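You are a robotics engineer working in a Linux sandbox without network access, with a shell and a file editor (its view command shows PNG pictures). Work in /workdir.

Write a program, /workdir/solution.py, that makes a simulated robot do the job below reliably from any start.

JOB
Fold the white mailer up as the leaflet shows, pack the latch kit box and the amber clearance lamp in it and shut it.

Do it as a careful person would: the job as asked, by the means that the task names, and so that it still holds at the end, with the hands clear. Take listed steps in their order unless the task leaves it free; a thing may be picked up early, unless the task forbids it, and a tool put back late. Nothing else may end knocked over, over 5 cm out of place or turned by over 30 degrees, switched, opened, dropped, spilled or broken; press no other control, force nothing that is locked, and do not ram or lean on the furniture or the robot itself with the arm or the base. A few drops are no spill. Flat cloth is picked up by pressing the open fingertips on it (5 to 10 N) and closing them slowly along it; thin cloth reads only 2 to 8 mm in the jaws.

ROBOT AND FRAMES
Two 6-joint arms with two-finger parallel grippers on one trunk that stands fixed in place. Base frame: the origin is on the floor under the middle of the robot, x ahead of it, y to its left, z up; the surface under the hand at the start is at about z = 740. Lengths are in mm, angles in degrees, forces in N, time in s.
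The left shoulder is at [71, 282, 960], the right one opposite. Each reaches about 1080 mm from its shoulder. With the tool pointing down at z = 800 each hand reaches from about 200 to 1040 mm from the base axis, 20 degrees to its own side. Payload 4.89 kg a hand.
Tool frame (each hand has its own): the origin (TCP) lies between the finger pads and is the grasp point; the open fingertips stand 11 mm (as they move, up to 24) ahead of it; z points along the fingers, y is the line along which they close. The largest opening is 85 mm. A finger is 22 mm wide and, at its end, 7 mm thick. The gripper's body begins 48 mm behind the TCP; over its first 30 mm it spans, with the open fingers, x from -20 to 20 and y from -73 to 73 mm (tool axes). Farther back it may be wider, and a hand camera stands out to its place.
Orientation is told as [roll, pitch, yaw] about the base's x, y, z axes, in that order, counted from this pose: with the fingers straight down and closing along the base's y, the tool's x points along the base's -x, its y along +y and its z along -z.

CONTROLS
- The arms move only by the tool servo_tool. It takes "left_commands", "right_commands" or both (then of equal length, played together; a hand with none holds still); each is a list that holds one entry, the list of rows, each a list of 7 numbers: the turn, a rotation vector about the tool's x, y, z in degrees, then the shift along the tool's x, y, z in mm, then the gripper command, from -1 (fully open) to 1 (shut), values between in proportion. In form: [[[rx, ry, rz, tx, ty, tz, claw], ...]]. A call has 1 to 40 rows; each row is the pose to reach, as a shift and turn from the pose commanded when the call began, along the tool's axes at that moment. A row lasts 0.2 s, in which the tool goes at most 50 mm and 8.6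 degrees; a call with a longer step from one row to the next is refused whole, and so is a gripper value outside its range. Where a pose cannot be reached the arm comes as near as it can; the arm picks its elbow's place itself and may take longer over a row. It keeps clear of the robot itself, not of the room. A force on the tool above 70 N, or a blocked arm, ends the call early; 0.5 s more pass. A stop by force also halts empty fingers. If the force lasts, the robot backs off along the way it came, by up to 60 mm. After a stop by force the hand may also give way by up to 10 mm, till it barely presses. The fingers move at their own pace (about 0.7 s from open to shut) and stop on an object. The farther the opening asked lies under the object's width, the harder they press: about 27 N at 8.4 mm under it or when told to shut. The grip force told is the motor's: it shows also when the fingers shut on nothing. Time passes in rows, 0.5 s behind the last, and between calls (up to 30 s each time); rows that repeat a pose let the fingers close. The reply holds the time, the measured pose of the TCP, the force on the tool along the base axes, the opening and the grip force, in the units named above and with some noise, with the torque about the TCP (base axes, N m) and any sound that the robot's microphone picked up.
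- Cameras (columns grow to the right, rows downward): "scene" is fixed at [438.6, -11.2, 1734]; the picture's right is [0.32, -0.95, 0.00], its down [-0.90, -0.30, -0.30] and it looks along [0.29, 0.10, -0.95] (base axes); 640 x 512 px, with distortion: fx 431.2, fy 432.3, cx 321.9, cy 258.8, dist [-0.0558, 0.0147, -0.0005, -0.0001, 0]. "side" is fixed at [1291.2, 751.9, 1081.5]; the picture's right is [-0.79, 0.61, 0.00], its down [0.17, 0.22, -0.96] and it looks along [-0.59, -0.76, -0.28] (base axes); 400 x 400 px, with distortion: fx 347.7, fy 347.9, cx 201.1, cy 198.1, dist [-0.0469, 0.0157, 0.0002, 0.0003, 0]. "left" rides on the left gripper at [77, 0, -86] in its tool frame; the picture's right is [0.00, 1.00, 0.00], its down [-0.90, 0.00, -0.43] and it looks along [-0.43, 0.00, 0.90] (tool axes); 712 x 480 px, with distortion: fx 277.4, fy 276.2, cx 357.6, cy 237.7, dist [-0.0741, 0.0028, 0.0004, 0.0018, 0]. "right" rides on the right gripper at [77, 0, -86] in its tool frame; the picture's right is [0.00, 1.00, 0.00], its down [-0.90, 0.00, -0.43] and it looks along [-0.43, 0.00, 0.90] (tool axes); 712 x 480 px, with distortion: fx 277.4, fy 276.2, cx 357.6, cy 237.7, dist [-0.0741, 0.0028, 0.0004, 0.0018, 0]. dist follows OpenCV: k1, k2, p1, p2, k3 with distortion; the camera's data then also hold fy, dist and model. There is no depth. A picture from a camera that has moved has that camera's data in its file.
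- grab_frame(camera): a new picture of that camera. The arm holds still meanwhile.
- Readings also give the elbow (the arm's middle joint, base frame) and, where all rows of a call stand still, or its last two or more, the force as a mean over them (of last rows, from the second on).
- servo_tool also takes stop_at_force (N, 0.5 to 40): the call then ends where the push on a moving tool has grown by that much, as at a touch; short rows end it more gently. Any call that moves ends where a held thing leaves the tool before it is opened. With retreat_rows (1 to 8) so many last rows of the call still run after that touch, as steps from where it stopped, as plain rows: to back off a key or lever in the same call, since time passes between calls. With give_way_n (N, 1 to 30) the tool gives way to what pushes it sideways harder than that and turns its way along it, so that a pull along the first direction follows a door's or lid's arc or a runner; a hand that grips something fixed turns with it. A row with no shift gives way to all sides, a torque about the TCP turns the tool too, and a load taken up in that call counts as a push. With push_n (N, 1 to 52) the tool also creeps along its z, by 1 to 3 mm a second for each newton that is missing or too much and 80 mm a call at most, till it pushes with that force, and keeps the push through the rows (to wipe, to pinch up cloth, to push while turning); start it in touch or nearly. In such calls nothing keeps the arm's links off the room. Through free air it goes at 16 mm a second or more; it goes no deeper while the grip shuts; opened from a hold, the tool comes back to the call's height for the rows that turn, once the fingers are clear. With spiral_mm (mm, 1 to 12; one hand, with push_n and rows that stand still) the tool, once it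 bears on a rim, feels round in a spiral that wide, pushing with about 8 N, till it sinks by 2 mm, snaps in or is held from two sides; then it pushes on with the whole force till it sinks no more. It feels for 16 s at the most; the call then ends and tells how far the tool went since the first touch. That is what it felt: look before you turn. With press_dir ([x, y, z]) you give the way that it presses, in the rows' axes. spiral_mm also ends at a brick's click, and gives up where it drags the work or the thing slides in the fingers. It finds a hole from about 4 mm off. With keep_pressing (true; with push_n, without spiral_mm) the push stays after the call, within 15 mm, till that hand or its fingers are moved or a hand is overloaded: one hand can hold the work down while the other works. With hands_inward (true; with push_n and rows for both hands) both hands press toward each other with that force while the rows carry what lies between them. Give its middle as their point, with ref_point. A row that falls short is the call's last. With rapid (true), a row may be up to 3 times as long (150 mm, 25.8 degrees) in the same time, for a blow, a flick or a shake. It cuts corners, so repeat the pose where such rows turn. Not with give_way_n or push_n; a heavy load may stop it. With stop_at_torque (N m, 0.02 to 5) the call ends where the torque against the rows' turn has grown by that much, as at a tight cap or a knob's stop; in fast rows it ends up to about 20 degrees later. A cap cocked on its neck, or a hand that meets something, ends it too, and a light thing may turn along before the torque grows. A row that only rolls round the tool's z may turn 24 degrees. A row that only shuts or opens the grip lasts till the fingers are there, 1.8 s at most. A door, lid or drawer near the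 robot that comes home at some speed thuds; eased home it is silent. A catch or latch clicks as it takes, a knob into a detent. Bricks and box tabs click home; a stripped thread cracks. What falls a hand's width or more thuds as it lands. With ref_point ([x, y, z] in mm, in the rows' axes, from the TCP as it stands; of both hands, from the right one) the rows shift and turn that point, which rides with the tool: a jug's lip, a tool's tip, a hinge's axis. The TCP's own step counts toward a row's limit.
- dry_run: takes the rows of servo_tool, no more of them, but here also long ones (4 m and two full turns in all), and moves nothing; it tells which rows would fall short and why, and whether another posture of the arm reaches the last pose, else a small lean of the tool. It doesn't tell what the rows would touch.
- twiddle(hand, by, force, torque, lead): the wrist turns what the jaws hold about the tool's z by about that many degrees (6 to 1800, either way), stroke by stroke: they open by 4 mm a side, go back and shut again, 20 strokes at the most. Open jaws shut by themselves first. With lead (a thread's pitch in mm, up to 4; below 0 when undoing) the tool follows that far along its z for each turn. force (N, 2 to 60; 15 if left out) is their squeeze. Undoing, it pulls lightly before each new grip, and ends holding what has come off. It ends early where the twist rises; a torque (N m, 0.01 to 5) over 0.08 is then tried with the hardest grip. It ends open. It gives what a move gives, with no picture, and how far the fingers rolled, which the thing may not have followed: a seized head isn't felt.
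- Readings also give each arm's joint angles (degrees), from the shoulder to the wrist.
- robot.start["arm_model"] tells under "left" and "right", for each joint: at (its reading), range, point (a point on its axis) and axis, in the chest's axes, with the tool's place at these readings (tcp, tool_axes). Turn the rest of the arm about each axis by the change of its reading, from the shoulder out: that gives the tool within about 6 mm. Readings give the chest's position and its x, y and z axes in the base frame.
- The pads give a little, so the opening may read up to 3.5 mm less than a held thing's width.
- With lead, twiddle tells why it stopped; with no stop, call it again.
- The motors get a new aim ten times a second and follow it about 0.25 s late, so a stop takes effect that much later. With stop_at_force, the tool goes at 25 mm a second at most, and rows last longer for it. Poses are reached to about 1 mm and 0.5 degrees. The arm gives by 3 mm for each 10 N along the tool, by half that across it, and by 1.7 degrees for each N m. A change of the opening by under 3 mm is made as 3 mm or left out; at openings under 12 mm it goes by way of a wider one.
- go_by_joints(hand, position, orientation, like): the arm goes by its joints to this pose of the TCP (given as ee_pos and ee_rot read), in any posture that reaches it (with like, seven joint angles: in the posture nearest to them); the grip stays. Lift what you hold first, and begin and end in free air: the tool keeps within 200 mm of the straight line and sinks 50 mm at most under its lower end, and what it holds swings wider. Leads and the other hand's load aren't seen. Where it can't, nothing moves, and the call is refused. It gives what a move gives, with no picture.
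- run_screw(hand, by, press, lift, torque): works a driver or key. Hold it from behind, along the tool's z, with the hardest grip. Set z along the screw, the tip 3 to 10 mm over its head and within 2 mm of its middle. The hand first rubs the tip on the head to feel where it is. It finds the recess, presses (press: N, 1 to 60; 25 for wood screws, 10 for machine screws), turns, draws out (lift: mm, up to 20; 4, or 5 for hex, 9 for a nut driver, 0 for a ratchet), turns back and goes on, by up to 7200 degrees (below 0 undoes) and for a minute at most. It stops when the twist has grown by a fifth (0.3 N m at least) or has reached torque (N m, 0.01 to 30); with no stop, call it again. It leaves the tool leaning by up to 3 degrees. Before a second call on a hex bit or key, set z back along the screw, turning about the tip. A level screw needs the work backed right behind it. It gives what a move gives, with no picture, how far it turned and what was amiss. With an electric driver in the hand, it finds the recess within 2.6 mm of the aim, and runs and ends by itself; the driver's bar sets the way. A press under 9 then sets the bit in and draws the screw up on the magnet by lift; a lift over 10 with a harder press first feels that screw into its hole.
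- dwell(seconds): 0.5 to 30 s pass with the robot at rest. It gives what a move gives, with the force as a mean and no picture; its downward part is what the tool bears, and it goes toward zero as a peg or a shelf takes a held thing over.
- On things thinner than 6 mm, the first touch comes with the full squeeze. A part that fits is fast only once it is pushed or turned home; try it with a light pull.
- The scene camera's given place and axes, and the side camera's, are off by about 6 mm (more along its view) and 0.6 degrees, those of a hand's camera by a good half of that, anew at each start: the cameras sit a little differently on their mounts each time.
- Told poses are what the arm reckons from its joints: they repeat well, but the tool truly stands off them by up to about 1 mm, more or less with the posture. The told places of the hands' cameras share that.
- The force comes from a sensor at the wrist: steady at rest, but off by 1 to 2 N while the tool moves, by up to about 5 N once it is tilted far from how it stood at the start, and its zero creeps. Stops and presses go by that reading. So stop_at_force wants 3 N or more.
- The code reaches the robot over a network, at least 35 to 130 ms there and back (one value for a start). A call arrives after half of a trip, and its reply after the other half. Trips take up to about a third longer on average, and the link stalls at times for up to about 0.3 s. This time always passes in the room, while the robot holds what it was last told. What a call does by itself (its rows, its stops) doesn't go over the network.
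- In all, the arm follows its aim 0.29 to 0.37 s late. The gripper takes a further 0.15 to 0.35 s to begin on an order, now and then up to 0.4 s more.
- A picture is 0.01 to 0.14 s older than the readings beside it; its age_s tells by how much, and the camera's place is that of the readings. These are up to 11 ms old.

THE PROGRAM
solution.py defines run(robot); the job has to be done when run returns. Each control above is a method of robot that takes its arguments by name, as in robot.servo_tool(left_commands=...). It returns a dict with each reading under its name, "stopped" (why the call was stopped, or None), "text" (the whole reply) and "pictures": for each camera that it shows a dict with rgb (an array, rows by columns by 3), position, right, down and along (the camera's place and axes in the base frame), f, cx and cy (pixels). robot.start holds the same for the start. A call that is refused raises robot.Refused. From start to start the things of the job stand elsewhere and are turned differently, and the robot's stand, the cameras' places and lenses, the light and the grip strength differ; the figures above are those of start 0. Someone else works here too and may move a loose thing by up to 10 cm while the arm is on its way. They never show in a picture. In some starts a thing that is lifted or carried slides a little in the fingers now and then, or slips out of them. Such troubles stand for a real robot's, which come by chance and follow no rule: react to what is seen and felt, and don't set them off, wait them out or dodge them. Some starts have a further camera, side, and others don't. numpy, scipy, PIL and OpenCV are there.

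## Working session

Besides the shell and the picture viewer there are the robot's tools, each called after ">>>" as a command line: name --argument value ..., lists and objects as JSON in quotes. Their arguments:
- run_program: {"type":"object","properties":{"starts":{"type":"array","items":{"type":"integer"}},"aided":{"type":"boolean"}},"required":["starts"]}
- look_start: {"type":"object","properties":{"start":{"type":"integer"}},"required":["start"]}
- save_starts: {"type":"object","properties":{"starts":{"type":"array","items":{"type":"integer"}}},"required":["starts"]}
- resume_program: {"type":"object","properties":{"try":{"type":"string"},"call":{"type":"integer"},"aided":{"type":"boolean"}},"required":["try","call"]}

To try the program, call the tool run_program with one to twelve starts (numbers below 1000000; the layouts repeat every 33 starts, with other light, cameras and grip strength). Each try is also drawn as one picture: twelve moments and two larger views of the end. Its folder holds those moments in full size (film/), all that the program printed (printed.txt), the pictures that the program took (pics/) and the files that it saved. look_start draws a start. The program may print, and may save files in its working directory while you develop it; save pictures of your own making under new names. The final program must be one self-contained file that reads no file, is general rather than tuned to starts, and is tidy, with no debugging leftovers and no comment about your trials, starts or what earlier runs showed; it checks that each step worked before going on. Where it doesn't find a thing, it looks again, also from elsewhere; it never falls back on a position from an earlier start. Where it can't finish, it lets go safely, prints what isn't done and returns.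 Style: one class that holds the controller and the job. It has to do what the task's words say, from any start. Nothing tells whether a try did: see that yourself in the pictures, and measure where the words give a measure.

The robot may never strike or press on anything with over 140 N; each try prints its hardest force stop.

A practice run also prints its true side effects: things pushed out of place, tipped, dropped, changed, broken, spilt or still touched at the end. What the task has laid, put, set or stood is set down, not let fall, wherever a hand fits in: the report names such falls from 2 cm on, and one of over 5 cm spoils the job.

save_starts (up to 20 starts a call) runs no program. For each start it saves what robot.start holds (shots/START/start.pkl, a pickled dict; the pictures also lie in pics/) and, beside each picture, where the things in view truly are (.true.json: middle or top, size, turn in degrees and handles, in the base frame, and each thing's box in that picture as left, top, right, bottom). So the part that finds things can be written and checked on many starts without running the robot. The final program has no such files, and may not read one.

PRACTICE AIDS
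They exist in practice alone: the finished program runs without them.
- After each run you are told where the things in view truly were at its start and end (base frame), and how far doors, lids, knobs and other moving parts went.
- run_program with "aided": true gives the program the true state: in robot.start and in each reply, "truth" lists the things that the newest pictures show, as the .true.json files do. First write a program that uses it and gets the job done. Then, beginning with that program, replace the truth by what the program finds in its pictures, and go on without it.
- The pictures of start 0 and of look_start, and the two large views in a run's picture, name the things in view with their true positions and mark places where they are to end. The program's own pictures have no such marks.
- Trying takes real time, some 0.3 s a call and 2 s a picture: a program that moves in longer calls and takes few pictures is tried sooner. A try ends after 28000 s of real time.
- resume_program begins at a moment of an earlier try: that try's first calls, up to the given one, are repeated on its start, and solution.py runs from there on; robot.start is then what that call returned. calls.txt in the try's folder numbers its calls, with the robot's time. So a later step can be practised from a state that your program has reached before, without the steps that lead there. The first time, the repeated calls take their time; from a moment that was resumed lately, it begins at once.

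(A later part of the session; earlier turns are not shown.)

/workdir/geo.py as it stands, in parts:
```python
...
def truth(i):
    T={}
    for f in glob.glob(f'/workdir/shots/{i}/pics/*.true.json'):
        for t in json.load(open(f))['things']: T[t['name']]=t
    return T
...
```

```bash
cd /workdir && sed -n 520,1030p main.py
```

```text
        angle = self.angle_of(name, self.locate(), span(-20, 130, 2.5))
        if angle is not None:
            self.folds[name] = angle
        return angle is not None and least <= angle <= most

    def spot(self, view, thing, centre, half, cell, bottom=0.):
        """The middle and the long direction of a thing whose underside is at `bottom`, or None.

        Its coloured part is an upright prism, so its footprint is what shows in colour at both of its heights.
        """
        planes = [self.bench_plane(centre, half, cell, bottom + height) for height in THINGS[thing]['heights']]
        kernel = np.ones((2 * int(3 / cell) + 1,) * 2)
        masks = [np.uint8(self.read(view, plane, thing)[0] > 0.5) for plane in planes]
        mask = np.minimum(*[cv2.morphologyEx(mask, cv2.MORPH_CLOSE, kernel) for mask in masks])
        best = 16, None
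        for contour in cv2.findContours(cv2.morphologyEx(mask, cv2.MORPH_OPEN, kernel),
                                        cv2.RETR_EXTERNAL, cv2.CHAIN_APPROX_SIMPLE)[0]:
            middle, size, angle = cv2.minAreaRect(contour)
            angle += 90 * (size[1] > size[0])
            misfit = np.abs((np.sort(size)[::-1] + 1) * cell - THINGS[thing]['size']).sum()
            self._note('blob', thing, (np.sort(size)[::-1] + 1) * cell) if misfit < 40 else 0
            if misfit < best[0]:
                best = misfit, (vec(*(planes[0][0, 0, :2] + vec(*middle) * cell), 0), vec(cos(angle), sin(angle), 0))
        return best[1]

    def find(self, thing):
        """Looks for a thing on the bench: from above, then with the arms out of the way, then from the hands."""
        for camera in ('scene', 'scene', HAND[THINGS[thing]['side']], HAND[-THINGS[thing]['side']]):
            if camera != 'scene':
                self.both((vec(230, -20, 260), aim(lean(20, 90), -Y), 85), hold=2)
            seen = self.spot(self.look(camera), thing, self.local(vec(780, 100, 0)), 560, 2.)
            if seen:
                return seen
            self.stand_clear()
        raise RuntimeError(f'the {thing} is not to be seen')

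    # ---------------------------------------------------------------- laying the blank ready

    def choose_place(self):
        """Picks a place for the folding: in good reach of both hands, with free bench all round."""
        view, cell, yaw = self.survey(), 4., -100.
        plane = self.bench_plane(self.local(vec(700, 50, 0)), 600, cell)
        tint, bright = self.read(view, plane, 'tint', 'bright')
        free = np.uint8((np.abs(tint - 1) < 0.2) & (bright > 0.4))
        loose = np.uint8(self.panel_at(plane.reshape(-1, 3)).reshape(free.shape) >= 0)
        for thing in THINGS:
            seen = self.spot(view, thing, self.local(vec(780, 100, 0)), 560, 2.)
            loose |= np.linalg.norm(plane - seen[0], axis=2) < 50 if seen else False
        free = cv2.morphologyEx(free | cv2.dilate(loose, np.ones((7, 7))), cv2.MORPH_CLOSE, np.ones((5, 5)))
        room = cv2.distanceTransform(free, cv2.DIST_L2, 5) * cell
        needs = vec((-240, 0, 35), (-228, -50, 15), (-50, -145, 35), (-140, -100, 20), (240, 0, 60), (78, 275, 85),
                    (175, 190, 90), (*THINGS[LAMP]['aside'], 60))
        places = self.bench_plane(vec(670, 40), 100, 5., self.origin[2]).reshape(-1, 3)
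        spots = self.local(places[:, None] + needs * (1, 1, 0) @ rot(Z, yaw).T)
        column, row = np.moveaxis(np.round((spots - plane[0, 0])[..., :2] / cell).astype(int), -1, 0)
        lack = np.maximum(needs[:, 2] - room[row, column], 0)
        cost = (lack ** 2).sum(1) + 0.03 * ((places[:, :2] - (680, 30)) ** 2).sum(1)
        self.goal = places[cost.argmin()], yaw
        self._note('goal', self.goal, lack[cost.argmin()])
        return True

    def clear_lamp(self):
        """Lays the lamp beside the chosen place, unless it lies there already."""
        place, yaw = self.goal
        aside = self.local(place + rot(Z, yaw) @ vec(*THINGS[LAMP]['aside'], 0)) * (1, 1, 0)
        if np.linalg.norm(self.find(LAMP)[0] - aside) > 30:
            self.pick(LAMP, self.find(LAMP))
            self.lay_down(LAMP, aside)
            self.stand_clear()
        return np.linalg.norm(self.find(LAMP)[0] - aside) < 30

    def drag_blank(self):
        """Slides the flat blank to the chosen place under a fingertip of each hand."""
        place, yaw = self.goal
        for passes in range(6):
            self.survey()
            way, turn = self.local(place) * (1, 1, 0), (yaw - self.yaw + 180) % 360 - 180
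            self._note('drag', way, turn)
            if passes and np.linalg.norm(way) < 12 and abs(turn) < 3:
                return True
            turn, near = np.clip(1.1 * turn, -48, 48), -X @ self.axes
            right = rot(Z, -turn / 2) @ (-Y @ self.axes)
            axes = {side: aim(Z + 0.2 * side * right + 0.15 * near, near) for side in HAND}
            tips = {side: vec(0, 40, 2 * HALF_CARD + sag(axes[side])) + 130 * side * right for side in HAND}
            self.play({side: [(tips[side] + 110 * Z, axes[side], 0), (tips[side] + 25 * Z,)] for side in HAND})
            self.play({side: [(tips[side] + 4 * Z,)] for side in HAND}, step=8)
            if not all([self.press(side, 8) for side in HAND]):
                raise RuntimeError('the fingers do not reach the blank')
            self.origin = self.origin + Z * np.mean([self.pose(side, True)[0][2] - tips[side][2] for side in HAND])
            self._log('pressed')
            tips = {side: self.pose(side)[0] for side in HAND}
            self.play({side: [(way * k + rot(Z, turn * k ** 1.5) @ tips[side],) for k in span(0, 1, 0.04)]
                       for side in HAND}, hold=2)
            self._log('dragged')
            self.play({side: [(self.pose(side)[0] + 100 * Z,)] for side in HAND})
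        return False

    def calibrate(self):
        """Finds out how the cameras sit on their mounts, from several views of the flat blank."""
        views = [self.survey()]
        for pose in ((vec(130, 0, 220), aim(lean(25, 60), -Y), 85), (vec(125, 30, 140), aim(lean(8), X), 85), READY):
            self.both(pose, hold=3)
            views += [self.look(hand) for hand in HAND.values()]
        self.mounts = {camera: np.zeros(6) for camera in self.mounts}
        return self.fit(views, (22, 16, 10, 6, 3, 2, 2), calibrate=True)

    # ---------------------------------------------------------------- folding

    def break_crease(self, side, edge, out, radius, camera, angle, newtons):
        """Leans a fingertip on the free edge of a flat panel and takes the edge up with it, round the crease."""
        start = vec(*edge, 0) + out * 12
        self.move(side, (start + 60 * Z, aim(Z, camera), 0), (start + 25 * Z,))
        self.move(side, (start + Z,), step=8)
        self.press(side, 3, first=2., feel=1.)
        bench = self.pose(side, True)[0][2]
        self.move(side, (start + Z * (bench - 0.3),))
        if bench > 1.8 or not self.press(side, newtons, -out, first=5., feel=1.5):
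            raise RuntimeError('the finger does not find the edge of the card')
        self._note('edge', self.pose(side, True)[0] @ out - 6.5 - vec(*edge, 0) @ out, bench)
        first = self.pose(side)[0]
        angles = np.r_[np.degrees(vec(1.5, 3, 5, 8) / radius), span(np.degrees(11 / radius), angle, 300 / radius)]
        self.move(side, *[(first - out * (radius * (1 - cos(a)) + min(0.15 * a, 1.2 + 0.03 * a)) + Z * radius * sin(a),)
                          for a in angles], hold=2)
        self._log('arc')

    def overbend(self, side, path, back):
        """Pushes a panel along `path`, lets the crease set, and follows the panel back over the last `back` poses."""
        self.work(side, *path, hold=2)
        self._log('over', 1)
        self.last = self.robot.dwell(seconds=8)
        self.work(side, *path[:-back - 1:-1])

    @staticmethod
    def back_wall_pose(angle, inward=0.):
        """Behind the right wing, or `inward` on the way from there to the back wall, which is raised by `angle`."""
        radius = np.interp(inward, (0.4, 1), (np.interp(angle, (50, 110), (128, 108)), 48))
        pivot = vec(np.interp(inward, (0, 0.5), (108, 50)), 54, HALF_CARD)
        return against(*hinged(pivot, Y, angle, radius), aim(lean(np.interp(inward, (0, 0.6), (60, 10))), Z))

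    def raise_back_wall(self):
        """Tips the floor up against the held back wall and lays it down again, so a finger fits under the lid."""
        if self.folds['back wall'] < 15:
            self.hold(1, 'back wall')
            self._now('back 1', 'base front back rfe lfe rout lout rtop ltop rin lin')
            self.break_crease(-1, (-35, -117.5), -Y, 171, -X, 56, 10)
            self.shift(-1, 0 * Z, hold=10)
            self.move(-1, (self.pose(-1)[0] + vec(0, -25, -8),), (vec(-35, -105, 100),), (vec(-35, -135, 70),),
                      (vec(0, -130, 130),), (vec(0, -38, 75), aim(lean(48, -90), -X)))
            self.move(1, (self.pose(1)[0] + 20 * Z,), (vec(100, 88, 68),))
            self.move(-1, *[(vec(0, 57 - 101 * cos(a), 7.7 + 101 * sin(a)),) for a in span(30, 1, 5)])
            self.holding = -1, 'tipped floor'
            self.press(-1, 25)
            self.withdraw(1, (vec(175, 88, 110),))
            if not self.check('back wall', 30, 15, 70):
                return False
        else:
            self.hold(-1, 'floor')
        self._now('back 2', 'back lid rwing lwing rbe lbe flap')
        (x, y, _), axes = self.back_wall_pose(20)
        self.move(1, (vec(175, 100, 100), axes), (vec(175, y, 60),), (vec(175, y, 14),), (vec(x, y, 14),))
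        path = [self.back_wall_pose(angle) for angle in span(20, 130, 6)]
        path += [self.back_wall_pose(130 + 8 * k, k) for k in span(0.1, 1, 0.1)]
        path += [self.back_wall_pose(angle, 1) for angle in span(142, 166, 4)]
        self.overbend(1, path, len(path) - 9)
        self.withdraw(1, (self.pose(1)[0] + 70 * X,))
        self.folds.update({'lid': -3, 'left back ear': -12, 'right back ear': -12})
        return self.check('back wall', 88, 75, 100)

    def break_front_wall(self):
        self.hold(-1, 'floor')
        self._now('front 1', 'front')
        self.move(1, (vec(150, -130, 100), aim(Z, X)))
        self.break_crease(1, (-23, -117.5), -Y, 63, X, 56, 12)
        tip = self.pose(1)[0] - 45 * Y
        self.withdraw(1, (tip,), (vec(100, tip[1], 110),))
        return self.check('front wall', 28, 15, 70)

    @staticmethod
    def front_wall_pose(angle):
        point, normal = hinged(vec(-50, -54, HALF_CARD), -Y, angle, np.interp(angle, (60, 125, 160), (46, 52, 44)))
        tip, axes = against(point, normal, aim(lean(np.interp(angle, (80, 137), (50, 10)), -90), X))
        return vec(*tip[:2], max(tip[2], 7.)), axes

    def raise_front_wall(self):
        self.hold(-1, 'side flap')
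        self._now('front 2', 'front lfe rfe')
        path = [self.front_wall_pose(angle) for angle in span(15, 160, 8)]
        self.move(1, (vec(100, -145, 90), path[0][1]), (vec(-50, -145, 30),))
        self.move(1, (vec(-50, -140, 7),), step=10)
        self.overbend(1, path, 13)
        self.withdraw(1, (vec(-50, -110, 100),))
        self.folds.update({'left front ear': -12, 'right front ear': -12})
        return self.check('front wall', 88, 75, 100)

    @staticmethod
    def ear_pose(end, angle):
        """Outside an ear of the upright front (-1) or back (1) wall. It is pushed low down, lest the wall give."""
        if end > 0:
            forward, outward = np.interp(angle, (20, 45, 110), (-8, 0, 32)), np.interp(angle, (20, 60, 125), (50, 54, 20))
        else:
            forward, outward = np.interp(angle, (40, 90), (15, 7)), 18
        height, radius = np.interp(angle, (45, 90), (13, 26)), np.interp(angle, (45, 90), (41, 36))
        point = vec(90, 54 * end, height) + radius * (cos(angle) * X - sin(angle) * end * Y)
        return against(point, sin(angle) * X + cos(angle) * end * Y, rot(X, forward) @ aim(lean(outward), -Y))

    def fold_ear(self, side, end):
        self.hold(-side, 'side flap' if side > 0 else 'astride')
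        self._now('ear', 'lr'[side > 0] + 'fb'[end > 0] + 'e')
        path = [self.ear_pose(end, angle) for angle in span(-30, 155, 10)]
        tip, axes = path[0]
        if end > 0:
            self.work(side, (vec(200, tip[1] + 20, 100), axes), (tip + vec(60, 20, 10),), (tip + 20 * Y,))
        else:
            self.work(side, (tip + vec(0, -20, 80), axes), (tip + vec(0, -20, 20),), (tip - 20 * Y,))
        self.overbend(side, path, 10)
        self.withdraw(side, (path[10][0] + (vec(25, 0, 10) if end > 0 else vec(10, 0, 70)),))
        return self.check(f'{HAND[side]} {END[end]} ear', 87, 72, 100)

    def square_wall(self, end):
        """Folding the ears leaves a wall leaning out; the left hand stands it up again."""
        self.hold(1, 'astride')
        self._now('nudge', END[end])
        axes = rot(X, -15 * end) @ aim(lean(55 if end > 0 else 18), -Y)
        path = [against(*hinged(vec(68, 54 * end, HALF_CARD), end * Y, angle, 42), axes) for angle in span(62, 96, 8)]
        tip = path[0][0]
        way = [(vec(200, tip[1], 100), axes), (vec(160, tip[1], 50),)] if end > 0 else [(tip + 60 * Z, axes)]
        self.work(-1, *way, *path, hold=3)
        self.withdraw(-1, *path[::-1], *way[::-1])
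        return self.check(f'{END[end]} wall', 88, 83, 95)

    def break_side(self, side):
        self.hold(-side, 'astride' if side < 0 else 'ridge')
        self._now('side 1', 'rin lin')
        self.break_crease(side, (225 * side, 0), X * side, 65, -Y, 52, 9)
        self.withdraw(side, (self.pose(side)[0] * (side, 1, 1) + 45 * X,))
        return self.check(f'{HAND[side]} inner wall', 20, 10, 60)

    def raise_side(self, side):
        """Stands the outer wall up from under the bent inner wall, and tips the inner wall over the ears."""
        def tilted(tilt):
            return rot(X, 5) @ aim(lean(tilt), -Y)

        self._now('side 2', 'rin lin rout lout rtop ltop')
        foot, path = vec(93.4, -20, HALF_CARD), []
        for outer, bend in ((0, 10), (0, 25), (12, 30)):
            tip, axes = against(*hinged(hinged(foot, X, outer, 69.8)[0], X, outer + bend, 40), tilted(50))
            path.append((vec(*tip[:2], max(tip[2], 8.)), axes))
        for angle in span(40, 91, 7):
            path.append(against(*hinged(foot, X, angle, 54), tilted(np.interp(angle, (60, 90), (56, 45)))))
        self.work(side, (vec(250, path[0][0][1], 40), path[0][1]))
        self.work(side, (vec(245, *path[0][0][1:]),), *path, step=12, hold=2)
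        self._log('outer', 1)
        path = []
        for angle in span(0, 65, 9):
            root = hinged(foot + 63 * Z, X, 90 + angle, 6.9)[0]
            point, normal = hinged(root, X, 112 + angle, np.interp(angle, (0, 60), (4, 9)))
            path.append(against(point - 2 * normal, normal, tilted(np.interp(angle, (0, 60), (30, 0)))))
        self.work(side, *path, hold=2)
        self._log('top', 1)

    def roll_side(self, side):
        """Rolls a side wall over the ears, pinches it double and presses its two tabs into the floor's slots."""
        def astride(inner, outer, height):
            return vec((inner + outer) / 2, -20, height), UPRIGHT, outer - inner

        self.hold(-side, 'astride' if side < 0 else 'ridge')
        self.raise_side(side)
        self.clicks = 0
        self.work(side, astride(72, 72, 71), astride(46, 108, 71), hold=3)
        self._log('open', 1)
        self.work(side, *[astride(*way) for way in ((46, 106, 62), (46, 102, 56), (50, 97, 46), (60, 96, 36))], step=5)
        for _ in range(3):
            self.work(side, astride(69, 96, 26), step=5, hold=2)
            self._log('down', 1)
            self.work(side, astride(79, 95.5, 29), astride(90, 90, 32), step=1, hold=4)
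            self._log('shut', 1)
            self.work(side, astride(90, 90, 28), astride(78, 102, 28), hold=2)
            self.work(side, astride(78, 102, 80), astride(86, 86, 80), hold=2)
            self.work(side, astride(86, 86, 69))
            self.press(side, 26, first=2.)
            self._log('home', 1)
            self.work(side, astride(86, 86, 80))
            if self.clicks >= 2:
                break
            self.work(side, astride(60, 104, 80), hold=3)
            self.work(side, astride(60, 100, 40), step=5)
        self.withdraw(side, (vec(86, -20, 100),))
        self.folds.update({f'{HAND[side]} {name}': angle for name, angle in (
            ('wall top', 94), ('inner wall', 86), ('front ear', 90), ('back ear', 90))})
        self.folds.update({'front wall': 89.5, 'back wall': 89.5})
        return self.check(f'{HAND[side]} outer wall', 90, 84, 96) and self.clicks >= 2

    # ---------------------------------------------------------------- packing

    def grasp_axes(self, side, centre, along):
        """Tool axes for a grasp across a thing, pitched as for packing if that is in reach, else further."""
        home = unit((self.local(vec(60, -420 * side, 0)) - centre) * (1, 1, 0))
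        along = along * np.sign(along @ home)
        aside = np.cross(Z, along) * np.sign(np.cross(Z, along) @ home)
        for pitch, roll in ((20, 0), (32, 0), (45, 0), (30, 10), (45, 12), (55, 20)):
            axes = aim(cos(roll) * (cos(pitch) * Z + sin(pitch) * along) + sin(roll) * aside, along)
            if self.reaches(side, (centre + 80 * Z, axes, 85), (centre + 7 * Z - 12 * home, axes, 70)):
                return axes, (pitch, roll) == (20, 0)
        raise RuntimeError('a thing lies out of reach')

    def pick(self, thing, seen):
        """Takes a thing off the bench and tells whether it is held as packing wants it."""
        side, width = THINGS[thing]['side'], THINGS[thing]['width']
        for _ in range(4):
            centre = seen[0]
            axes, handy = self.grasp_axes(side, *seen)
            self.move(side, (centre + 80 * Z, axes, 85), hold=2)
            seen = self.spot(self.look(HAND[side]), thing, centre, 170, 1.) or self.find(thing)
            self._seen(thing, seen)
            if np.linalg.norm(seen[0] - centre) < 15 and np.linalg.norm(self.pose(side)[0][:2] - centre[:2]) < 5:
                break
        else:
            raise RuntimeError(f'the {thing} is not seen well enough')
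        axes, handy = self.grasp_axes(side, *seen)
        tip = seen[0] + Z * (3 + sag(axes, width))
        self.move(side, (tip + 24 * Z, axes, width + 22))
        self.feel_to(side, tip)
        self.grip(side, width - 12)
        self._log('grip')
        if abs(self.opening(side) - width) > 7:
            raise RuntimeError(f'the {thing} is not between the fingers')
        self.carrying = thing
        self.shift(side, 25 * Z, step=12)
        return handy

    def set_down(self, thing, tip, clearance):
        side = THINGS[thing]['side']
        self.feel_to(side, tip - 5 * Z, 5, slack=20)
        self._log('down')
        self.carrying = None
        self.grip(side, THINGS[thing]['width'] + clearance)

    def lay_down(self, thing, place):
        """Sets a thing on the bench, pointing at the arm that has it."""
        side = THINGS[thing]['side']
        tip, axes, _ = self.pose(side)
        home = self.local(vec(60, -420 * side, 0)) - place
        level = np.cross(axes[:, 1], Z) * np.sign(np.cross(axes[:, 1], Z) @ axes[:, 0])
        turn = np.degrees(np.arctan2(np.cross(level, home)[2], level @ home))
        self.move(side, (place + tip[2] * Z, rot(Z, turn) @ axes), step=25)
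        self.set_down(thing, place + (tip[2] - 25) * Z, 22)
        self.shift(side, 90 * Z)

    def is_packed(self, thing):
        """Looks into the mailer: the thing must lie on the floor, clear of where the wings and the flap go."""
        side = THINGS[thing]['side']
        self.move(side, (vec(THINGS[thing]['slot'], -22, 170), aim(Z, -Y), 85), hold=2)
        seen = self.spot(self.look(HAND[side]), thing, 0 * X, 100, 1., 2 * HALF_CARD)
        self._seen(thing, seen)
        self.withdraw(side)
        return bool(seen) and abs(seen[0][0]) < 50 and seen[0][1] > -3

    def pack(self, thing):
        side, slot, gate = (THINGS[thing][key] for key in ('side', 'slot', 'gate'))
        self.release()
        self._now('pack', '')
        seen = self.find(thing)
        self.work(side, (vec(260, -20, 140),))
        while not self.pick(thing, seen):
            self.lay_down(thing, vec(*THINGS[thing]['aside'], 0))
            seen = vec(*THINGS[thing]['aside'], 0), self.pose(side)[1][:, 0] * (1, 1, 0)
        x, y, z = self.pose(side)[0]
        self.move(side, (vec(side * max(side * x, side * gate[0]), y, z),), (vec(*gate, z), PACKING),
                  (vec(*gate, 90),), (vec(slot, -15, 90),), step=25, hold=2)
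        view = self.locate()[side > 0]
        tip = self.pose(side)[0]
        held = self.spot(view, thing, tip, 70, 1., tip[2] - 7)
        self._seen(thing, held)
        if not held:
            raise RuntimeError(f'the {thing} has shifted in the fingers')
        place = vec(slot, 3.5 - held[0][1] + tip[1], 7 + 2 * HALF_CARD)
        self.move(side, (place + vec(0, -2, 72),))
        self.feel_to(side, place + 20 * Z, 5)
        self.set_down(thing, place, 7)
        self.move(side, (place + vec(0, -4, 30),), (vec(slot, -20, 100),))
        if thing == KIT:
            self.move(side, (vec(22, -5, 80), PACKING, 0), (vec(22, 7, 30),))
            self.feel_to(side, vec(22, 7, 10))
            self.move(side, (vec(-8, 7, 10),), (vec(0, 7, 10),), step=8)
            self.move(side, (vec(0, -20, 110),))
        return self.is_packed(thing)

    # ---------------------------------------------------------------- shutting

    @staticmethod
    def wing_pose(angle):
        point = vec(82, 57.5, 114) + 44 * (cos(angle) * X - sin(angle) * Y)
        axes = rot(X, np.interp(angle, (30, 150), (0, 24))) @ aim(lean(20), -Y)
        return against(point, sin(angle) * X + cos(angle) * Y, axes)

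    def fold_wing(self, side):
        self.hold(-side, 'ridge')
        self._now('wing', 'lr'[side > 0] + 'wing')
        path = [self.wing_pose(angle) for angle in span(-15, 163, 10)]
        tip, axes = path[0]
        self.work(side, (vec(200, tip[1] + 10, 120), axes), (tip + 10 * Y,))
        self.overbend(side, path, 10)
        self.withdraw(side)
        return self.check(f'{HAND[side]} wing', 96, 87, 112)

    @staticmethod
    def flap_crease(lid):
        """The middle of the tuck flap's crease, with the lid turned forward from upright by `lid`."""
        return hinged(vec(0, 54, 64.4), Y, 90 + lid, 104.5)[0]

    def fold_flap(self):
        """A push would only tip the lid, so the left hand pinches the tuck flap and twists it about its crease."""
        self.hold(1, 'ridge')
        self._now('flap', 'flap lid')
        path = []
        for angle in span(0, 88, 8):
            lid = self.folds['lid'] - angle / 8
            out = hinged(0, Y, 90 + lid + angle, 1.)[0]
            path.append((self.flap_crease(lid) + 35 * X + 26 * out, aim(out, X)))
        tip, axes = path[0]
        self.work(-1, (vec(170, -20, 255), axes), (tip + 60 * Z, axes, 44))
        self.feel_to(-1, tip * (-1, 1, 1), 6)
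        self.grip(-1, 0)
        self._log('pinched')
        self.overbend(-1, path, 5)
        self.grip(-1, 30)
        tip, axes = path[-5]
        self.withdraw(-1, (tip - 50 * axes[:, 2],), (vec(170, -30, 220),))
        return self.check('tuck flap', 50, 35, 100)

    def tuck_pose(self, lid, flap, radius, gap=None):
        """One fingertip on the tuck flap and, unless an opening is given, the other on the lid."""
        point, normal = hinged(self.flap_crease(lid), Y, 90 + lid + flap, radius)
        _, front, height = point + normal * HALF_CARD
        gap = gap or 54 - ((height - 64.4) * sin(lid) - HALF_CARD) / cos(lid) - front
        return vec(15, front + gap / 2, height), aim(Z, X), gap

    def shut(self):
        """The fingers straddle the flap's crease: one bends the flap in past the front wall, the other lowers the lid."""
        self.release()
        self.hold(1, 'ridge')
        self._now('shut', 'flap lid')
        tip, axes, gap = self.tuck_pose(-8, 35, 44, 70)
        self.work(-1, (vec(150, -20, 250), axes), (tip + 40 * Z, axes, gap))
        self.work(-1, *[self.tuck_pose(-8, flap, 40, 70) for flap in span(35, 112, 10)], hold=2)
        self._log('down', 1)
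        path = [self.tuck_pose(lid, 112, np.interp(lid, (45, 70), (36, 26))) for lid in span(-6, 70, 4)]
        self.work(-1, *path, hold=2)
        self._log('in', 1)
        tip, axes, gap = path[-1]
        rear = tip[1] + gap / 2
        self.work(-1, (vec(15, rear - 45, tip[2]), axes, 84), hold=3)
        self.work(-1, (vec(15, rear - 48, 63),), step=2, hold=2)
        self._log('low', 1)
        self.work(-1, (vec(15, rear - 48, 90),), (vec(0, -38, 90), axes, 0), hold=2)
        self.work(-1, (vec(0, -38, 68),), step=4)
        self.press(-1, 15)
        self._log('pressed', 1)
        self.withdraw(-1, (vec(0, -38, 110),))
        self.release()
        self.folds['tuck flap'] = 89
        return self.check('lid', 90, 86, 98)

    # ---------------------------------------------------------------- the job

    def plan(self):
        """The steps in the leaflet's order; each tells whether it worked."""
        steps = [('choose a place', self.choose_place), ('lay the lamp aside', self.clear_lamp),
                 ('lay the blank ready', self.drag_blank), ('check the cameras', self.calibrate),
                 ('raise the back wall', self.raise_back_wall), ('bend the front wall', self.break_front_wall),
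                 ('raise the front wall', self.raise_front_wall)]
        steps += [(f'fold the {HAND[side]} {END[end]} ear', self.fold_ear, side, end)
                  for side in (1, -1) for end in (1, -1)]
        steps += [(f'square the {END[end]} wall', self.square_wall, end) for end in END]
        for side, hand in HAND.items():
            steps += [(f'bend the {hand} wall', self.break_side, side), (f'lock the {hand} wall', self.roll_side, side)]
        steps += [(f'pack the {thing}', self.pack, thing) for thing in THINGS]
        steps += [(f'fold the {HAND[side]} wing', self.fold_wing, side) for side in (1, -1)]
        return steps + [('fold the tuck flap', self.fold_flap), ('shut the lid', self.shut)]

    def attempt(self, step, *arguments):
        try:
            return step(*arguments)
        except (RuntimeError, self.robot.Refused) as trouble:
            print('Trouble:', trouble)
            self._trouble()
        try:
            self.recover()
        except (RuntimeError, self.robot.Refused) as trouble:
            print('Trouble while backing off:', trouble)
        return False

    def run(self):
        steps = self.plan()
        for number, (what, *step) in enumerate(steps):
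            self._step(what)
            if not any(self.attempt(*step) for _ in range(3)):
                print('Not done:', ', '.join(what for what, *_ in steps[number:]))
                break
        else:
            print('The mailer is folded, packed and shut.')
        self.attempt(self.release)
        self.attempt(self.stand_clear)


def run(robot):
    MailerJob(robot).run()
```

```bash
cd /workdir && cat dev.py mk.py fake.py model.py lib.py geo.py kin.py t1.py
```

```text
import pickle, time, traceback
np.set_printoptions(precision=1, suppress=True, linewidth=200)
SHORT = lambda n: ''.join(w[0] for w in n.split()[:-1]).upper() + n.split()[-1]


class Dev(MailerJob):
    def __init__(self, robot):
        super().__init__(robot)
        self.states, self.T, self.log, self.npic = {}, {}, [], 0
        if STATE: self.__dict__.update(pickle.loads(STATE))

    def plan(self):
        steps = super().plan(); names = [s[0] for s in steps]
        a = names.index(FIRST) if FIRST else 0
        return steps[a:names.index(LAST) + 1 if LAST else None]

    def run(self):
        super().run()
        pickle.dump(self.log, open('log.pkl', 'wb'))

    def attempt(self, step, *a):
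        if step.__name__ in ('release', 'stand_clear') and LAST: self._step('END'); return True
        self.tries = getattr(self, 'tries', 0) + 1
        if self.tries > TRIES: return False
        ok = super().attempt(step, *a)
        if not ok: print('  FAILED', step.__name__, a)
        return ok

    def _step(self, what):
        self.tries = 0
        n = self.robot._n - 1 + OFFSET
        keep = ('origin', 'yaw', 'wanted', 'sent', 'gap', 'folds', 'mounts', 'holding', 'carrying', 'goal', 'calibrated', 'placed')
        self.states[what] = self.states[n] = n, what, pickle.dumps({k: self.__dict__[k] for k in keep if k in self.__dict__})
        pickle.dump(self.states, open('state.pkl', 'wb')); pickle.dump(self.log, open('log.pkl', 'wb'))
        print(f'== {what} #{n} t={self.last.get("clock", 0):.0f}')

    def look(self, camera):
        grab = self.robot.grab_frame
        r = grab(camera=camera)
        self.T.update({t['name'].replace('white mailer ', '').replace('lid wing', 'wing'): t for t in r.get('truth', [])})
        class R: grab_frame = staticmethod(lambda camera: r)
        robot, self.robot = self.robot, R
        try: view = super().look(camera)
        finally: self.robot = robot
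        view['index'] = self.npic; self.npic += 1
        return view

    def true_frame(self):
        T = self.T
        A, B = ([(0, 0)], [T['white mailer']['centre'][:2]]) if 'white mailer' in T else ([], [])
        flat = lambda n: n in T and abs(T[n]['now']) < 2
        piv = {'front wall': (0, -53.9), 'back wall': (0, 53.9), 'left outer wall': (-93.4, 0), 'right outer wall': (93.4, 0)}
        for sd, k in (('left', -1), ('right', 1)):
            if flat(sd + ' outer wall'): piv[sd + ' wall top'] = (k * 156.3, 0); piv[sd + ' inner wall'] = (k * 163.2, 0)
            if flat('front wall'): piv[sd + ' front ear'] = (k * 89.8, -86.2)
            if flat('back wall'):
                piv[sd + ' back ear'] = (k * 89.8, 86.3); piv['lid'] = (0, 116.9)
        for n, p in piv.items():
            if n in T: A.append(p); B.append(T[n]['pivot'][:2])
        if len(A) < 2: return None
        A, B = np.array(A) @ [1, 1j], np.array(B) @ [1, 1j]
        r = np.sum((B - B.mean()) * np.conj(A - A.mean())); r /= abs(r); c = B.mean() - r * A.mean()
        return vec(c.real, c.imag, np.degrees(np.angle(r)))

    def fit(self, views, *a, **k):
        entry = dict(kind='fit', views=[(v['index'], v['camera']) for v in views], origin=self.origin.copy(), yaw=self.yaw, folds=dict(self.folds),
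                     mounts={c: m.copy() for c, m in self.mounts.items()}, a=a, k=k, truth=self.true_frame(), angles={n: t['now'] for n, t in self.T.items() if 'now' in t})
        self.log.append(entry)
        return super().fit(views, *a, **k)

    def _fitted(self, folds, hits, misses, doubt, total):
        t = self.true_frame()
        err = '' if t is None else f'ERR {(self.origin - vec(*t[:2], 0))[:2] @ self.axes[:2, :2]} {(self.yaw - t[2] + 180) % 360 - 180:.1f}'
        print(f'   fit {self.origin[:2]} {self.yaw:.1f} moved {total[:3]} n {hits}/{misses} sd {doubt.max():.2f}', err)
        if np.abs(total[-18:]).max() > 0.1: print('   mounts', *[np.round(m, 2).tolist() for m in self.mounts.values()], self.origin[2])

    def locate(self, *a, **k):
        self.T = {}
        return super().locate(*a, **k)

    def survey(self):
        self.T = {}
        return super().survey()

    def _scanned(self, name, angles, scores):
        self.log.append(dict(kind='scan', name=name, scores=scores))
        print(f'   scan {name}: {angles[scores.argmax()]:.1f} ({scores.max():.0f}, median {np.median(scores):.0f}) true', self.T.get(name, {}).get('now'), self.angles())

    def angles(self):
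        return ' '.join(f"{SHORT(n)}={t['now']:.0f}" for n, t in sorted(self.T.items()) if abs(t.get('now', 0)) > 2 and abs(t['now'] - 90) > 1.5)

    def _log(self, tag, look=0):
        extra = ''
        if look and LOOK:
            self.T = {}
            for cam in ('scene', 'side')[:1 + ('side' in CAMS)]: self.look(cam)
            extra = self.angles()
        print('  ', tag, *[f"{HAND[s][0]} {self.pose(s, True)[0]} F{self.force(s)} g{self.opening(s):.1f}" for s in HAND if np.linalg.norm(self.pose(s)[0] - mirror(s, READY[0])[0]) > 20], extra)

    def _note(self, *a):
        print('  ', *[round(float(x), 1) if isinstance(x, (float, np.floating)) else x for x in a])

    def _seen(self, thing, seen):
        t = self.T.get(thing)
        print('   seen', thing, seen and (seen[0][:2], round(np.degrees(np.arctan2(seen[1][1], seen[1][0])) % 180, 1)),
              'true', t and (self.local(vec(*t['centre'])), round((t['yaw'] - self.yaw) % 180, 1), t.get('tilt')))

    def _reply(self):
        stop = self.last['stopped']
        if stop and 'as was asked' not in stop: print('   !!', stop)
        for l in self.last['text'].split('\n'):
            if 'heard' in l or 'reach' in l: print('   **', l)

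    def _trouble(self):
        print('   at', ' < '.join(f'{f.name}:{f.lineno}' for f in traceback.extract_tb(__import__('sys').exc_info()[2])[::-1]))
        self._log('trouble', 1)

    def _now(self, *a, **k): pass


def run(robot):
    global CAMS
    CAMS = list(robot.start['pictures']) if not OFFSET else ['side']
    Dev(robot).run()
"""mk.py [run[/start] step-prefix] [to=step-prefix] [look] [tries=N] | final"""
import sys,glob,pickle,py_compile,os,re
os.chdir('/workdir')
src=open('main.py').read()
if 'final' in sys.argv:
    src=''.join(l for l in src.splitlines(True) if not l.lstrip().startswith('self._'))
    assert 'self._' not in src
else:
    ns={}; exec(src,ns)
    class R: start=pickle.load(open('shots/0/start.pkl','rb'))
    names=[s[0] for s in ns['MailerJob'](R).plan()]
    full=lambda p:[n for n in names if n.startswith(p)][0]
    a=[x for x in sys.argv[1:] if '=' not in x and x!='look']; kw=dict(x.split('=') for x in sys.argv[1:] if '=' in x)
    st,off,first=None,0,None
    if a:
        d=glob.glob(f'runs/{int(a[0]):03d}_*')[0]; S=pickle.load(open(d+'/state.pkl','rb'))
        first=full(a[1]); off,_,st=S[first] if first in S else S['END']
        print('resume',d[5:],off,first)
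    src+=open('dev.py').read()+f'\nSTATE={st!r}\nOFFSET={off}\nFIRST={first!r}\nLAST={full(kw["to"]) if "to" in kw else None!r}\nLOOK={"look" in sys.argv}\nTRIES={kw.get("tries",9)}\n'
open('solution.py','w').write(src); py_compile.compile('solution.py',doraise=True)
"""Dry check of the job's paths: python3 fake.py 'code using s' [x y yaw]"""
import sys, model as M, numpy as np
from scipy.spatial import cKDTree
from kin import ARM, S as START
src=''.join(open(f).read() for f in ('core.py','paths.py','see.py','job.py') if __import__('os').path.exists(f))
STATE=None; exec(src)
C=[float(v) for v in sys.argv[2:5]] or [680,20,-95]
class FR:
    start=START; Refused=ValueError
    def dwell(s,**k): return {}
class Fake(Job):
    def __init__(s):
        Job.__init__(s,FR()); s.set_frame(*C); s.pan={}; s.ign=set(); s.tag=None; s.q={h:ARM[h].q0.copy() for h in HANDS}; s.reset(); s.robot.servo_tool=s.servo; s.n=0; s.quiet=False
    def reset(s): s.w={}; s.Q={h:[] for h in HANDS}; s.call=0
    def flush(s):
        if s.tag and not s.quiet:
            print(s.tag+':',' '.join(f'{k}:{d:.0f}@{i}' for k,(d,i) in s.w.items()))
            for h,Q in s.Q.items():
                if Q:
                    Q=np.array(Q)
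                    if np.abs(Q[:,5]).max()>150 or Q[:,2].min()<25 or np.abs(Q[:,4]).min()<15 or '-v' in sys.argv: print('     ',h,Q.min(0).round(),Q.max(0).round())
        s.reset()
    def _now(s,tag,ign='',**a): s.flush(); s.tag=tag; s.ign=set(ign.split()); s.pan.update(a)
    def _ang(s,*a,**k): pass
    _rep=locate=true_frame=_ang
    def note(s): pass
    def measured(s,h): return s.cmd[h] if hasattr(s,'cmd') else Job.measured(s,h)
    def press(s,h,n,way=-Z,**k): s.shift(h,way*(1 if way[2] else 5.5)); return n
    def low_(s,k,d,lim):
        if d<lim and d<s.w.get(k,(999,))[0]: s.w[k]=(d,f'{s.call}.{s.row}')
    def servo(s,**k):
        s.call+=1; now={h:(*s.cmd[h],s.gap[h]) for h in HANDS}; rows={h:k[h+'_commands'][0] for h in HANDS if h+'_commands' in k}
        N=len(list(rows.values())[0]); s.n+=N+3
        for i in range(N):
            s.row=i
            for h in rows:
                r=rows[h][i]; p0,R0=s.sent[h]; now[h]=(p0+R0@r[3:6],R0@Rot.from_rotvec(r[:3],degrees=True).as_matrix(),(1-r[6])*42.5)
                s.q[h],e=ARM[h].ik(*now[h][:2],s.q[h]); s.Q[h].append(s.q[h]); s.low_(h[0]+'.REACH',-e,-1)
            if s.quiet or (i and all(rows[h][i]==rows[h][i-1] for h in rows)): continue
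            G={}
            for h in HANDS:
                p,R,g=now[h]; tip=s.axes.T@(p+R[:,2]*ahead(g)-s.origin); R=s.axes.T@R
                G[h]=np.vstack(list(M.grip(g).values()))[::4]@R.T+tip
                if h in rows:
                    for (a,b),d in M.clear(tip,R,g,s.pan,8).items():
                        if b not in s.ign and not (a=='pad' and b in('table','base')): s.low_(f'{h[0]}.{a}-{b}',d,8)
                    cp=M.caps(h,s.q[h]); s.low_(h[0]+'.armlow',min(min(a[2],b[2])-r-740 for a,b,r in cp[1:4]),40)
            s.low_('GRIPPERS',cKDTree(G['left']).query(G['right'],distance_upper_bound=30)[0].min(),25)
            s.low_('ARMS',min(M.segd(a,b,c,d)-r-r2 for a,b,r in M.caps('left',s.q['left']) for c,d,r2 in M.caps('right',s.q['right'])),35)
        return {**START,'stopped':None,'text':''}
s=Fake(); _p=print
exec(sys.argv[1]); s.flush(); print('seconds',s.n*.2)
import numpy as np, cv2
from core import *
from kin import ARM
T=1.4
def sym(pts): return pts+[(-x,y) for x,y in pts[::-1]]
PAN={'base':(None,None,None,sym([(93.4,-54),(93.4,54)])),
 'front':('base',(0,-54),(-1,0),sym([(90,-117.5),(90,-54)])),
 'back':('base',(0,54),(1,0),sym([(90,54),(90,117)])),
 'lid':('back',(0,117),(1,0),sym([(83,117),(83,221.5)])),
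 'flap':('lid',(0,221.5),(1,0),sym([(78,221.5),(78,262),(72,274),(60,280)]))}
for s,n in ((1,'r'),(-1,'l')):
    for k,par,px,pts in (('fe','front',90,[(90,-115),(117,-114),(140.5,-100),(140.5,-58),(90,-58)]),('be','back',90,[(90,115),(117,114),(140.5,100),(140.5,58),(90,58)]),
        ('out','base',93.4,[(93.4,-56),(156.3,-56),(156.3,56),(93.4,56)]),('top',n+'out',156.3,[(156.3,-52),(163.2,-52),(163.2,52),(156.3,52)]),
        ('in',n+'top',163.2,[(163.2,-52),(225,-48.5),(228.5,-39),(228.5,39),(225,48.5),(163.2,52)]),('wing','lid',82,[(82,120),(100,124),(118,137),(138,164),(138,197),(82,216)])):
        PAN[n+k]=(par,(s*px,0),(0,-s),[(s*x,y) for x,y in pts])
def poses(ang):
    P={}
    for n,(par,pv,ax,_) in PAN.items():
        if par is None: P[n]=(np.eye(3),vec(0,0,T)); continue
        R,t=P[par]; Q=rot((*ax,0),ang.get(n,0)); pv=vec(*pv,0); P[n]=(R@Q,t+R@(pv-Q@pv))
    return P
def box(lo,hi,d=3.5):
    g=[np.linspace(a,b,max(2,int((b-a)/d)+1)) for a,b in zip(lo,hi)]; G=np.stack(np.meshgrid(*g),-1).reshape(-1,3)
    return G[((G==lo)|(G==hi)).any(1)]
def bar(a,b,r,x):
    a=vec(*a);b=vec(*b);L=np.linalg.norm(b-a);u=(b-a)/L;n=vec(-u[1],u[0]); B=box((-x,-r*.7,-r),(x,L+r*.7,r))
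    return np.c_[B[:,0],a+B[:,1:2]*u+B[:,2:3]*n]
_c={}
def grip(gap):
    """points in tool axes, origin at fingertip centre"""
    gap=round(gap)
    if gap in _c: return _c[gap]
    g=gap/2; a=ahead(gap); th=np.radians(46*(1-gap/85))
    drv=(30.6+31.5*np.cos(th)+6.1*np.sin(th),-83.5+31.5*np.sin(th)-6.1*np.cos(th)-a)
    pad=np.vstack([box((-11,g,-37.5),(11,g+6.5,0)),box((-11,g+6.5,-38),(11,g+12.5,-6.5))])
    link=np.vstack([bar((g+7,-44),(g+26,-48),6,14),bar((g+26,-48),drv,6,14),bar(drv,(30.6,-83.5-a),6,10),bar((g+7,-44),(12.7,-77-a),6,20)])
    m=vec(1,-1,1)
    cyl=np.array([(38*cos(t),38*sin(t),z-a) for t in range(0,360,10) for z in range(-290,-97,6)])
    body=np.vstack([box((-20,-40,-100-a),(20,40,-66-a),5),cyl])
    cam=np.vstack([box((-13,-16,-24),(13,16,0))@rot(Y,-25.5).T+vec(77,0,-86-a),np.array([(x,y,-122+(x-38)*.45-a+dz) for x in range(38,76,4) for y in(-7,7) for dz in (-5,5)])])
    _c[gap]={'pad':np.vstack([pad,pad*m]),'link':np.vstack([link,link*m]),'body':body,'cam':cam,'block':box((-72,-24,-134-a),(-35,24,-80-a),5)}
    return _c[gap]
def pdist(poly,Q):
    poly=np.array(poly,float); A=poly; B=np.roll(poly,-1,0); E=B-A
    D=Q[:,None,:2]-A; t=np.clip((D*E).sum(-1)/(E*E).sum(-1),0,1); d=np.linalg.norm(D-t[...,None]*E,axis=-1).min(1)
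    cr=E[:,0]*D[...,1]-E[:,1]*D[...,0]; d[(cr>=0).all(1)|(cr<=0).all(1)]=0
    return np.hypot(d,np.maximum(np.abs(Q[:,2])-T,0))
def clear(tip,R,gap,ang,lim=10):
    out={}; P=poses(ang)
    for part,G in grip(gap).items():
        W=G@R.T+tip
        if W[:,2].min()<lim: out[part,'table']=W[:,2].min()
        for n,(Rp,t) in P.items():
            Q=(W-t)@Rp; Q=Q[np.abs(Q[:,2])<lim+T]
            if len(Q):
                d=pdist(PAN[n][3],Q).min()
                if d<lim: out[part,n]=d
    return out
def world(tip,R,gap,c=(680,20),yaw=-95):
    M=rot(Z,yaw); R=M@R; return vec(*c,740)+M@tip-R[:,2]*ahead(gap),R
def segd(a,b,c,d):
    s=np.linspace(0,1,14)[:,None]; return np.linalg.norm((a+(b-a)*s)[:,None]-(c+(d-c)*s),axis=-1).min()
def caps(h,q):
    p,R,P,A=ARM[h].fk(q); w=p-R[:,2]*242; ax=A[1]*(1 if h=='left' else -1)
    return [(P[1],P[2]-ax*131,58),(P[2],P[3],48),(P[3]+ax*45,P[4],48),(P[4]-unit(w-P[4])*45,w,48),(w-R[:,2]*45,p-R[:,2]*120,44)]
def check(name,h,path,other=None,cs=((710,-10),(634,66)),lim=8,yaw=-95):
    """path: list of (tip,R,gap,ang)"""
    worst={}
    for i,(tip,R,gap,ang) in enumerate(path):
        for k,d in clear(np.array(tip,float),R,gap,ang,lim).items():
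            if d<worst.get(k,(99,))[0]: worst[k]=(d,i)
    print(name,' '.join(f'{a}-{b}:{d:.0f}@{i}' for (a,b),(d,i) in worst.items()))
    for c in cs:
        q=None;Q=[];E=[];D=[999,999]
        if other: qo,eo=ARM[HANDS[h=='left']].ik(*world(*other[:3],c,yaw)); Go=np.vstack(list(grip(other[2]).values()))[::5]@other[1].T+other[0]
        for tip,R,gap,ang in path:
            q,e=ARM[h].ik(*world(np.array(tip,float),R,gap,c,yaw),q); Q.append(q);E.append(e)
            if other:
                D[0]=min(D[0],min(segd(a,b,c_,d)-r-r2 for a,b,r in caps(h,q) for c_,d,r2 in caps(HANDS[h=='left'],qo)))
                from scipy.spatial import cKDTree
                D[1]=min(D[1],cKDTree(Go).query(np.vstack(list(grip(gap).values()))[::5]@R.T+tip)[0].min())
        Q=np.array(Q); low=min(min(a[2],b[2])-r-740 for q in Q for a,b,r in caps(h,q)[1:4])
        print('    ',c,f'err {max(E):.0f} q',Q.min(0).round(),Q.max(0).round(),f'low {low:.0f}',(f'arms {D[0]:.0f} grippers {D[1]:.0f} othererr {eo:.0f}' if other else ''))
"""offline use of main.py's vision"""
import pickle,glob,json,numpy as np,cv2
from geo import load,start,truth
STATE=None;OFFSET=0;FIRST=LAST=None;LOOK=False;TRIES=9
exec(open('/workdir/main.py').read()+open('/workdir/dev.py').read())
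class FR:
    start=start(0); Refused=ValueError; _n=1
    def grab_frame(s,camera): return {'pictures':{camera:s.pic}}
def job():
    return Dev(FR())
def view(s,p,cam=None):
    if isinstance(p,str): cam=p[:-4].split('_')[-1]; p=load(p)
    s.robot.pic=p; return s.look(cam)
def pix(s,v,P):
    h,w=v['rgb'].shape[:2]; U,V=np.meshgrid(np.arange(w,dtype='f4'),np.arange(h,dtype='f4'))
    u,vv=s.read(dict(v,U=U,V=V),P[None],'U','V'); return np.c_[u[0],vv[0]]
def draw(s,v,folds=None,reach=2,k=1.3):
    im=cv2.resize(np.ascontiguousarray(v['rgb'][:480,:,::-1]),None,fx=k,fy=k)
    panel,P,a,px,off,bare=s.match(v,folds or s.folds,reach)
    if len(P):
      for q,o,b in zip(pix(s,v,P),off,bare):
        if np.isfinite(q).all(): cv2.circle(im,tuple(np.int32((q+.5)*k*16-8)),16,(0,255,0) if np.isfinite(o) else (0,0,255) if b else (255,0,0),-1,cv2.LINE_AA,4)
    c=np.zeros((int(480*k),int(712*k)+1,3),'u1'); c[:im.shape[0],:im.shape[1]]=im[:c.shape[0],:c.shape[1]]; return c
def sheet(ims,cols,f='/workdir/v/a.png'):
    ims=list(ims)
    while len(ims)%cols: ims.append(ims[0]*0)
    cv2.imwrite(f,np.vstack([np.hstack(ims[i:i+cols]) for i in range(0,len(ims),cols)]))
import numpy as np, cv2, pickle, json, glob
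def cam_of(p):
    K=np.array([[p['f'],0,p['cx']],[0,p.get('fy',p['f']),p['cy']],[0,0,1.]])
    R=np.array([p['right'],p['down'],p['along']],float)
    return K,np.array(p.get('dist',[0]*5),float),R,np.array(p['position'],float)
def back(p,uv,z):
    K,d,R,c=cam_of(p)
    n=cv2.undistortPoints(np.array(uv,float).reshape(-1,1,2),K,d).reshape(-1,2)
    r=np.c_[n,np.ones(len(n))]@R
    return c+r*((z-c[2])/r[:,2])[:,None]
def proj(p,P):
    K,d,R,c=cam_of(p)
    q=(np.array(P,float).reshape(-1,3)-c)@R.T
    return cv2.projectPoints(q,np.zeros(3),np.zeros(3),K,d)[0].reshape(-1,2)
def start(i): return pickle.load(open(f'/workdir/shots/{i}/start.pkl','rb'))
def truth(i):
    T={}
    for f in glob.glob(f'/workdir/shots/{i}/pics/*.true.json'):
        for t in json.load(open(f))['things']: T[t['name']]=t
    return T
def load(path):
    p=json.load(open(path[:-4]+'.json')); p['rgb']=cv2.imread(path)[:,:,::-1]; return p
def ortho(p,c,yaw,z,box,s=3):
    x=np.arange(box[0],box[1],1/s); y=np.arange(box[3],box[2],-1/s)
    X,Y=np.meshgrid(x,y); a=np.radians(yaw)
    P=np.stack([c[0]+X*np.cos(a)-Y*np.sin(a),c[1]+X*np.sin(a)+Y*np.cos(a),X*0+z],-1)
    K,d,R,cc=cam_of(p); q=(P-cc)@R.T; n=q[...,:2]/q[...,2:]
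    r2=(n**2).sum(-1); f=1+d[0]*r2+d[1]*r2**2
    u=n[...,0]*f+2*d[2]*n[...,0]*n[...,1]+d[3]*(r2+2*n[...,0]**2); v=n[...,1]*f+d[2]*(r2+2*n[...,1]**2)+2*d[3]*n[...,0]*n[...,1]
    return cv2.remap(np.ascontiguousarray(p['rgb'][:,:,::-1]),(u*K[0,0]+K[0,2]).astype('f4'),(v*K[1,1]+K[1,2]).astype('f4'),cv2.INTER_CUBIC)
import numpy as np, pickle
from scipy.spatial.transform import Rotation as Rot
from base import rot, unit, frame, R0
S=pickle.load(open('/workdir/shots/0/start.pkl','rb'))
def rod(a,t):
    K=np.array([[0,-a[2],a[1]],[a[2],0,-a[0]],[-a[1],a[0],0]]); return np.eye(3)+np.sin(t)*K+(1-np.cos(t))*K@K
class Arm:
    def __init__(s,h):
        m=S['arm_model'][h]; k=[0,1,3,4,5,6]; c=np.array(S['chest position'])
        s.q0=np.array(m['at'])[k]; s.rng=np.array(m['range'])[k]; s.pt=np.array(m['point'])[k]+c; s.ax=np.array([unit(m['axis'][i]) for i in k])
        s.tcp=np.array(m['tcp'])+c; s.R=np.array(m['tool_axes']).T
    def fk(s,q):
        R=np.eye(3); t=np.zeros(3); P=[];A=[]
        for i in range(6):
            P.append(R@s.pt[i]+t); A.append(R@s.ax[i])
            Ri=rod(s.ax[i],np.radians(q[i]-s.q0[i])); t=R@(s.pt[i]-Ri@s.pt[i])+t; R=R@Ri
        return R@s.tcp+t,R@s.R,np.array(P),np.array(A)
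    def ik(s,p,R,q=None):
        q=s.q0.copy() if q is None else np.array(q,float)
        for it in range(60):
            p1,R1,P,A=s.fk(q)
            e=np.r_[(p-p1)/200,Rot.from_matrix(R@R1.T).as_rotvec()]
            if np.linalg.norm(e)<1e-3: break
            J=np.vstack([np.cross(A,p1-P).T/200,A.T])
            d=J.T@np.linalg.solve(J@J.T+1e-3*np.eye(6),e); d*=min(1,0.3/np.abs(d).max())
            q=np.clip(q+np.degrees(d),s.rng[:,0],s.rng[:,1])
        return q,np.linalg.norm(e)*200
ARM={h:Arm(h) for h in ('left','right')}
if __name__=='__main__':
    np.set_printoptions(precision=1,suppress=True)
    print(ARM['left'].fk([17.7,81.5,1.2,62.3,91.7,-2.3])[0], ARM['right'].fk([17.7, 65.4, 14.2, 89.6, 112.4, 64.9])[0])
    for h in ARM:
      for tilt in (-30,0,20,40):
        out=[]
        for y in (-200,-100,0,100,200,300):
            best=0
            for x in range(500,1150,10):
                d=unit([x-60,y-(420 if h=='left' else -420),0]); z=d*np.sin(np.radians(tilt))+[0,0,-np.cos(np.radians(tilt))]
                R=frame(z,np.cross([0,0,1],d)); q,e=ARM[h].ik(np.array([x,y,742])-z*24,R)
                if e<1 and q[2]>12: best=x
            out.append(best)
        print(h,tilt,out)
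from lib import *
import time
for i in range(33):
    s=job(); v=view(s,start(i)['pictures']['scene'],'scene'); s.T={k.replace('white mailer ',''):t for k,t in truth(i).items()}
    s.survey=lambda: v
    t=time.time(); s._note=lambda *a:None
    ok=s.search(v); f=s.fit([v]); s.choose_place()
    out=[]
    for th in THINGS:
        r=s.spot(v,th,s.local(vec(780,100,0)),560,2.); T=s.T[th]
        out.append(r and ((r[0]-s.local(vec(*T['centre'])))[:2], round((np.degrees(np.arctan2(r[1][1],r[1][0]))+s.yaw-T['yaw']+90)%180-90)))
    print(i,ok,f,s.goal[0][:2],out,round(time.time()-t,1))
```

```bash
cd /workdir && python3 -c "
from geo import *
T=truth(0)
for k,t in T.items():
    if not k.startswith('white mailer '): print(k,t)
print(T['white mailer lid'])
for i in range(33):
    T=truth(i); print(i,[ (k[:8],np.round(t['centre']).tolist(),round(t['yaw'])) for k,t in T.items() if not k.startswith('white mailer ')])
" | cut -c1-330
```

```text
white mailer {'name': 'white mailer', 'centre': [728.0, 112.0, 741.0], 'size': [186.0, 108.0, 3.0], 'yaw': -115.0, 'tilt': 0, 'foot_top_z': [740.0, 743.0], 'box': [144, 169, 280, 281]}
latch kit box {'name': 'latch kit box', 'centre': [972.0, 298.0, 749.0], 'size': [85.0, 48.0, 18.0], 'yaw': -121.0, 'tilt': 0, 'foot_top_z': [740.0, 758.0], 'box': [312, 335, 366, 373]}
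amber clearance lamp {'name': 'amber clearance lamp', 'centre': [506.0, -120.0, 749.0], 'size': [90.0, 36.0, 18.0], 'yaw': -150.0, 'tilt': 0, 'foot_top_z': [740.0, 758.0], 'box': [-17, 33, 57, 126]}
brown bullet plug {'name': 'brown bullet plug', 'centre': [634.0, -395.0, 746.0], 'size': [13.0, 13.0, 52.0], 'yaw': 45.0, 'tilt': 90, 'foot_top_z': [740.0, 753.0], 'box': [-58, 174, -49, 198]}Traceback (most recent call last):
  File "<string>", line 6, in <module>
    print(T['white mailer lid'])
          ~^^^^^^^^^^^^^^^^^^^^
KeyError: 'white mailer lid'
```

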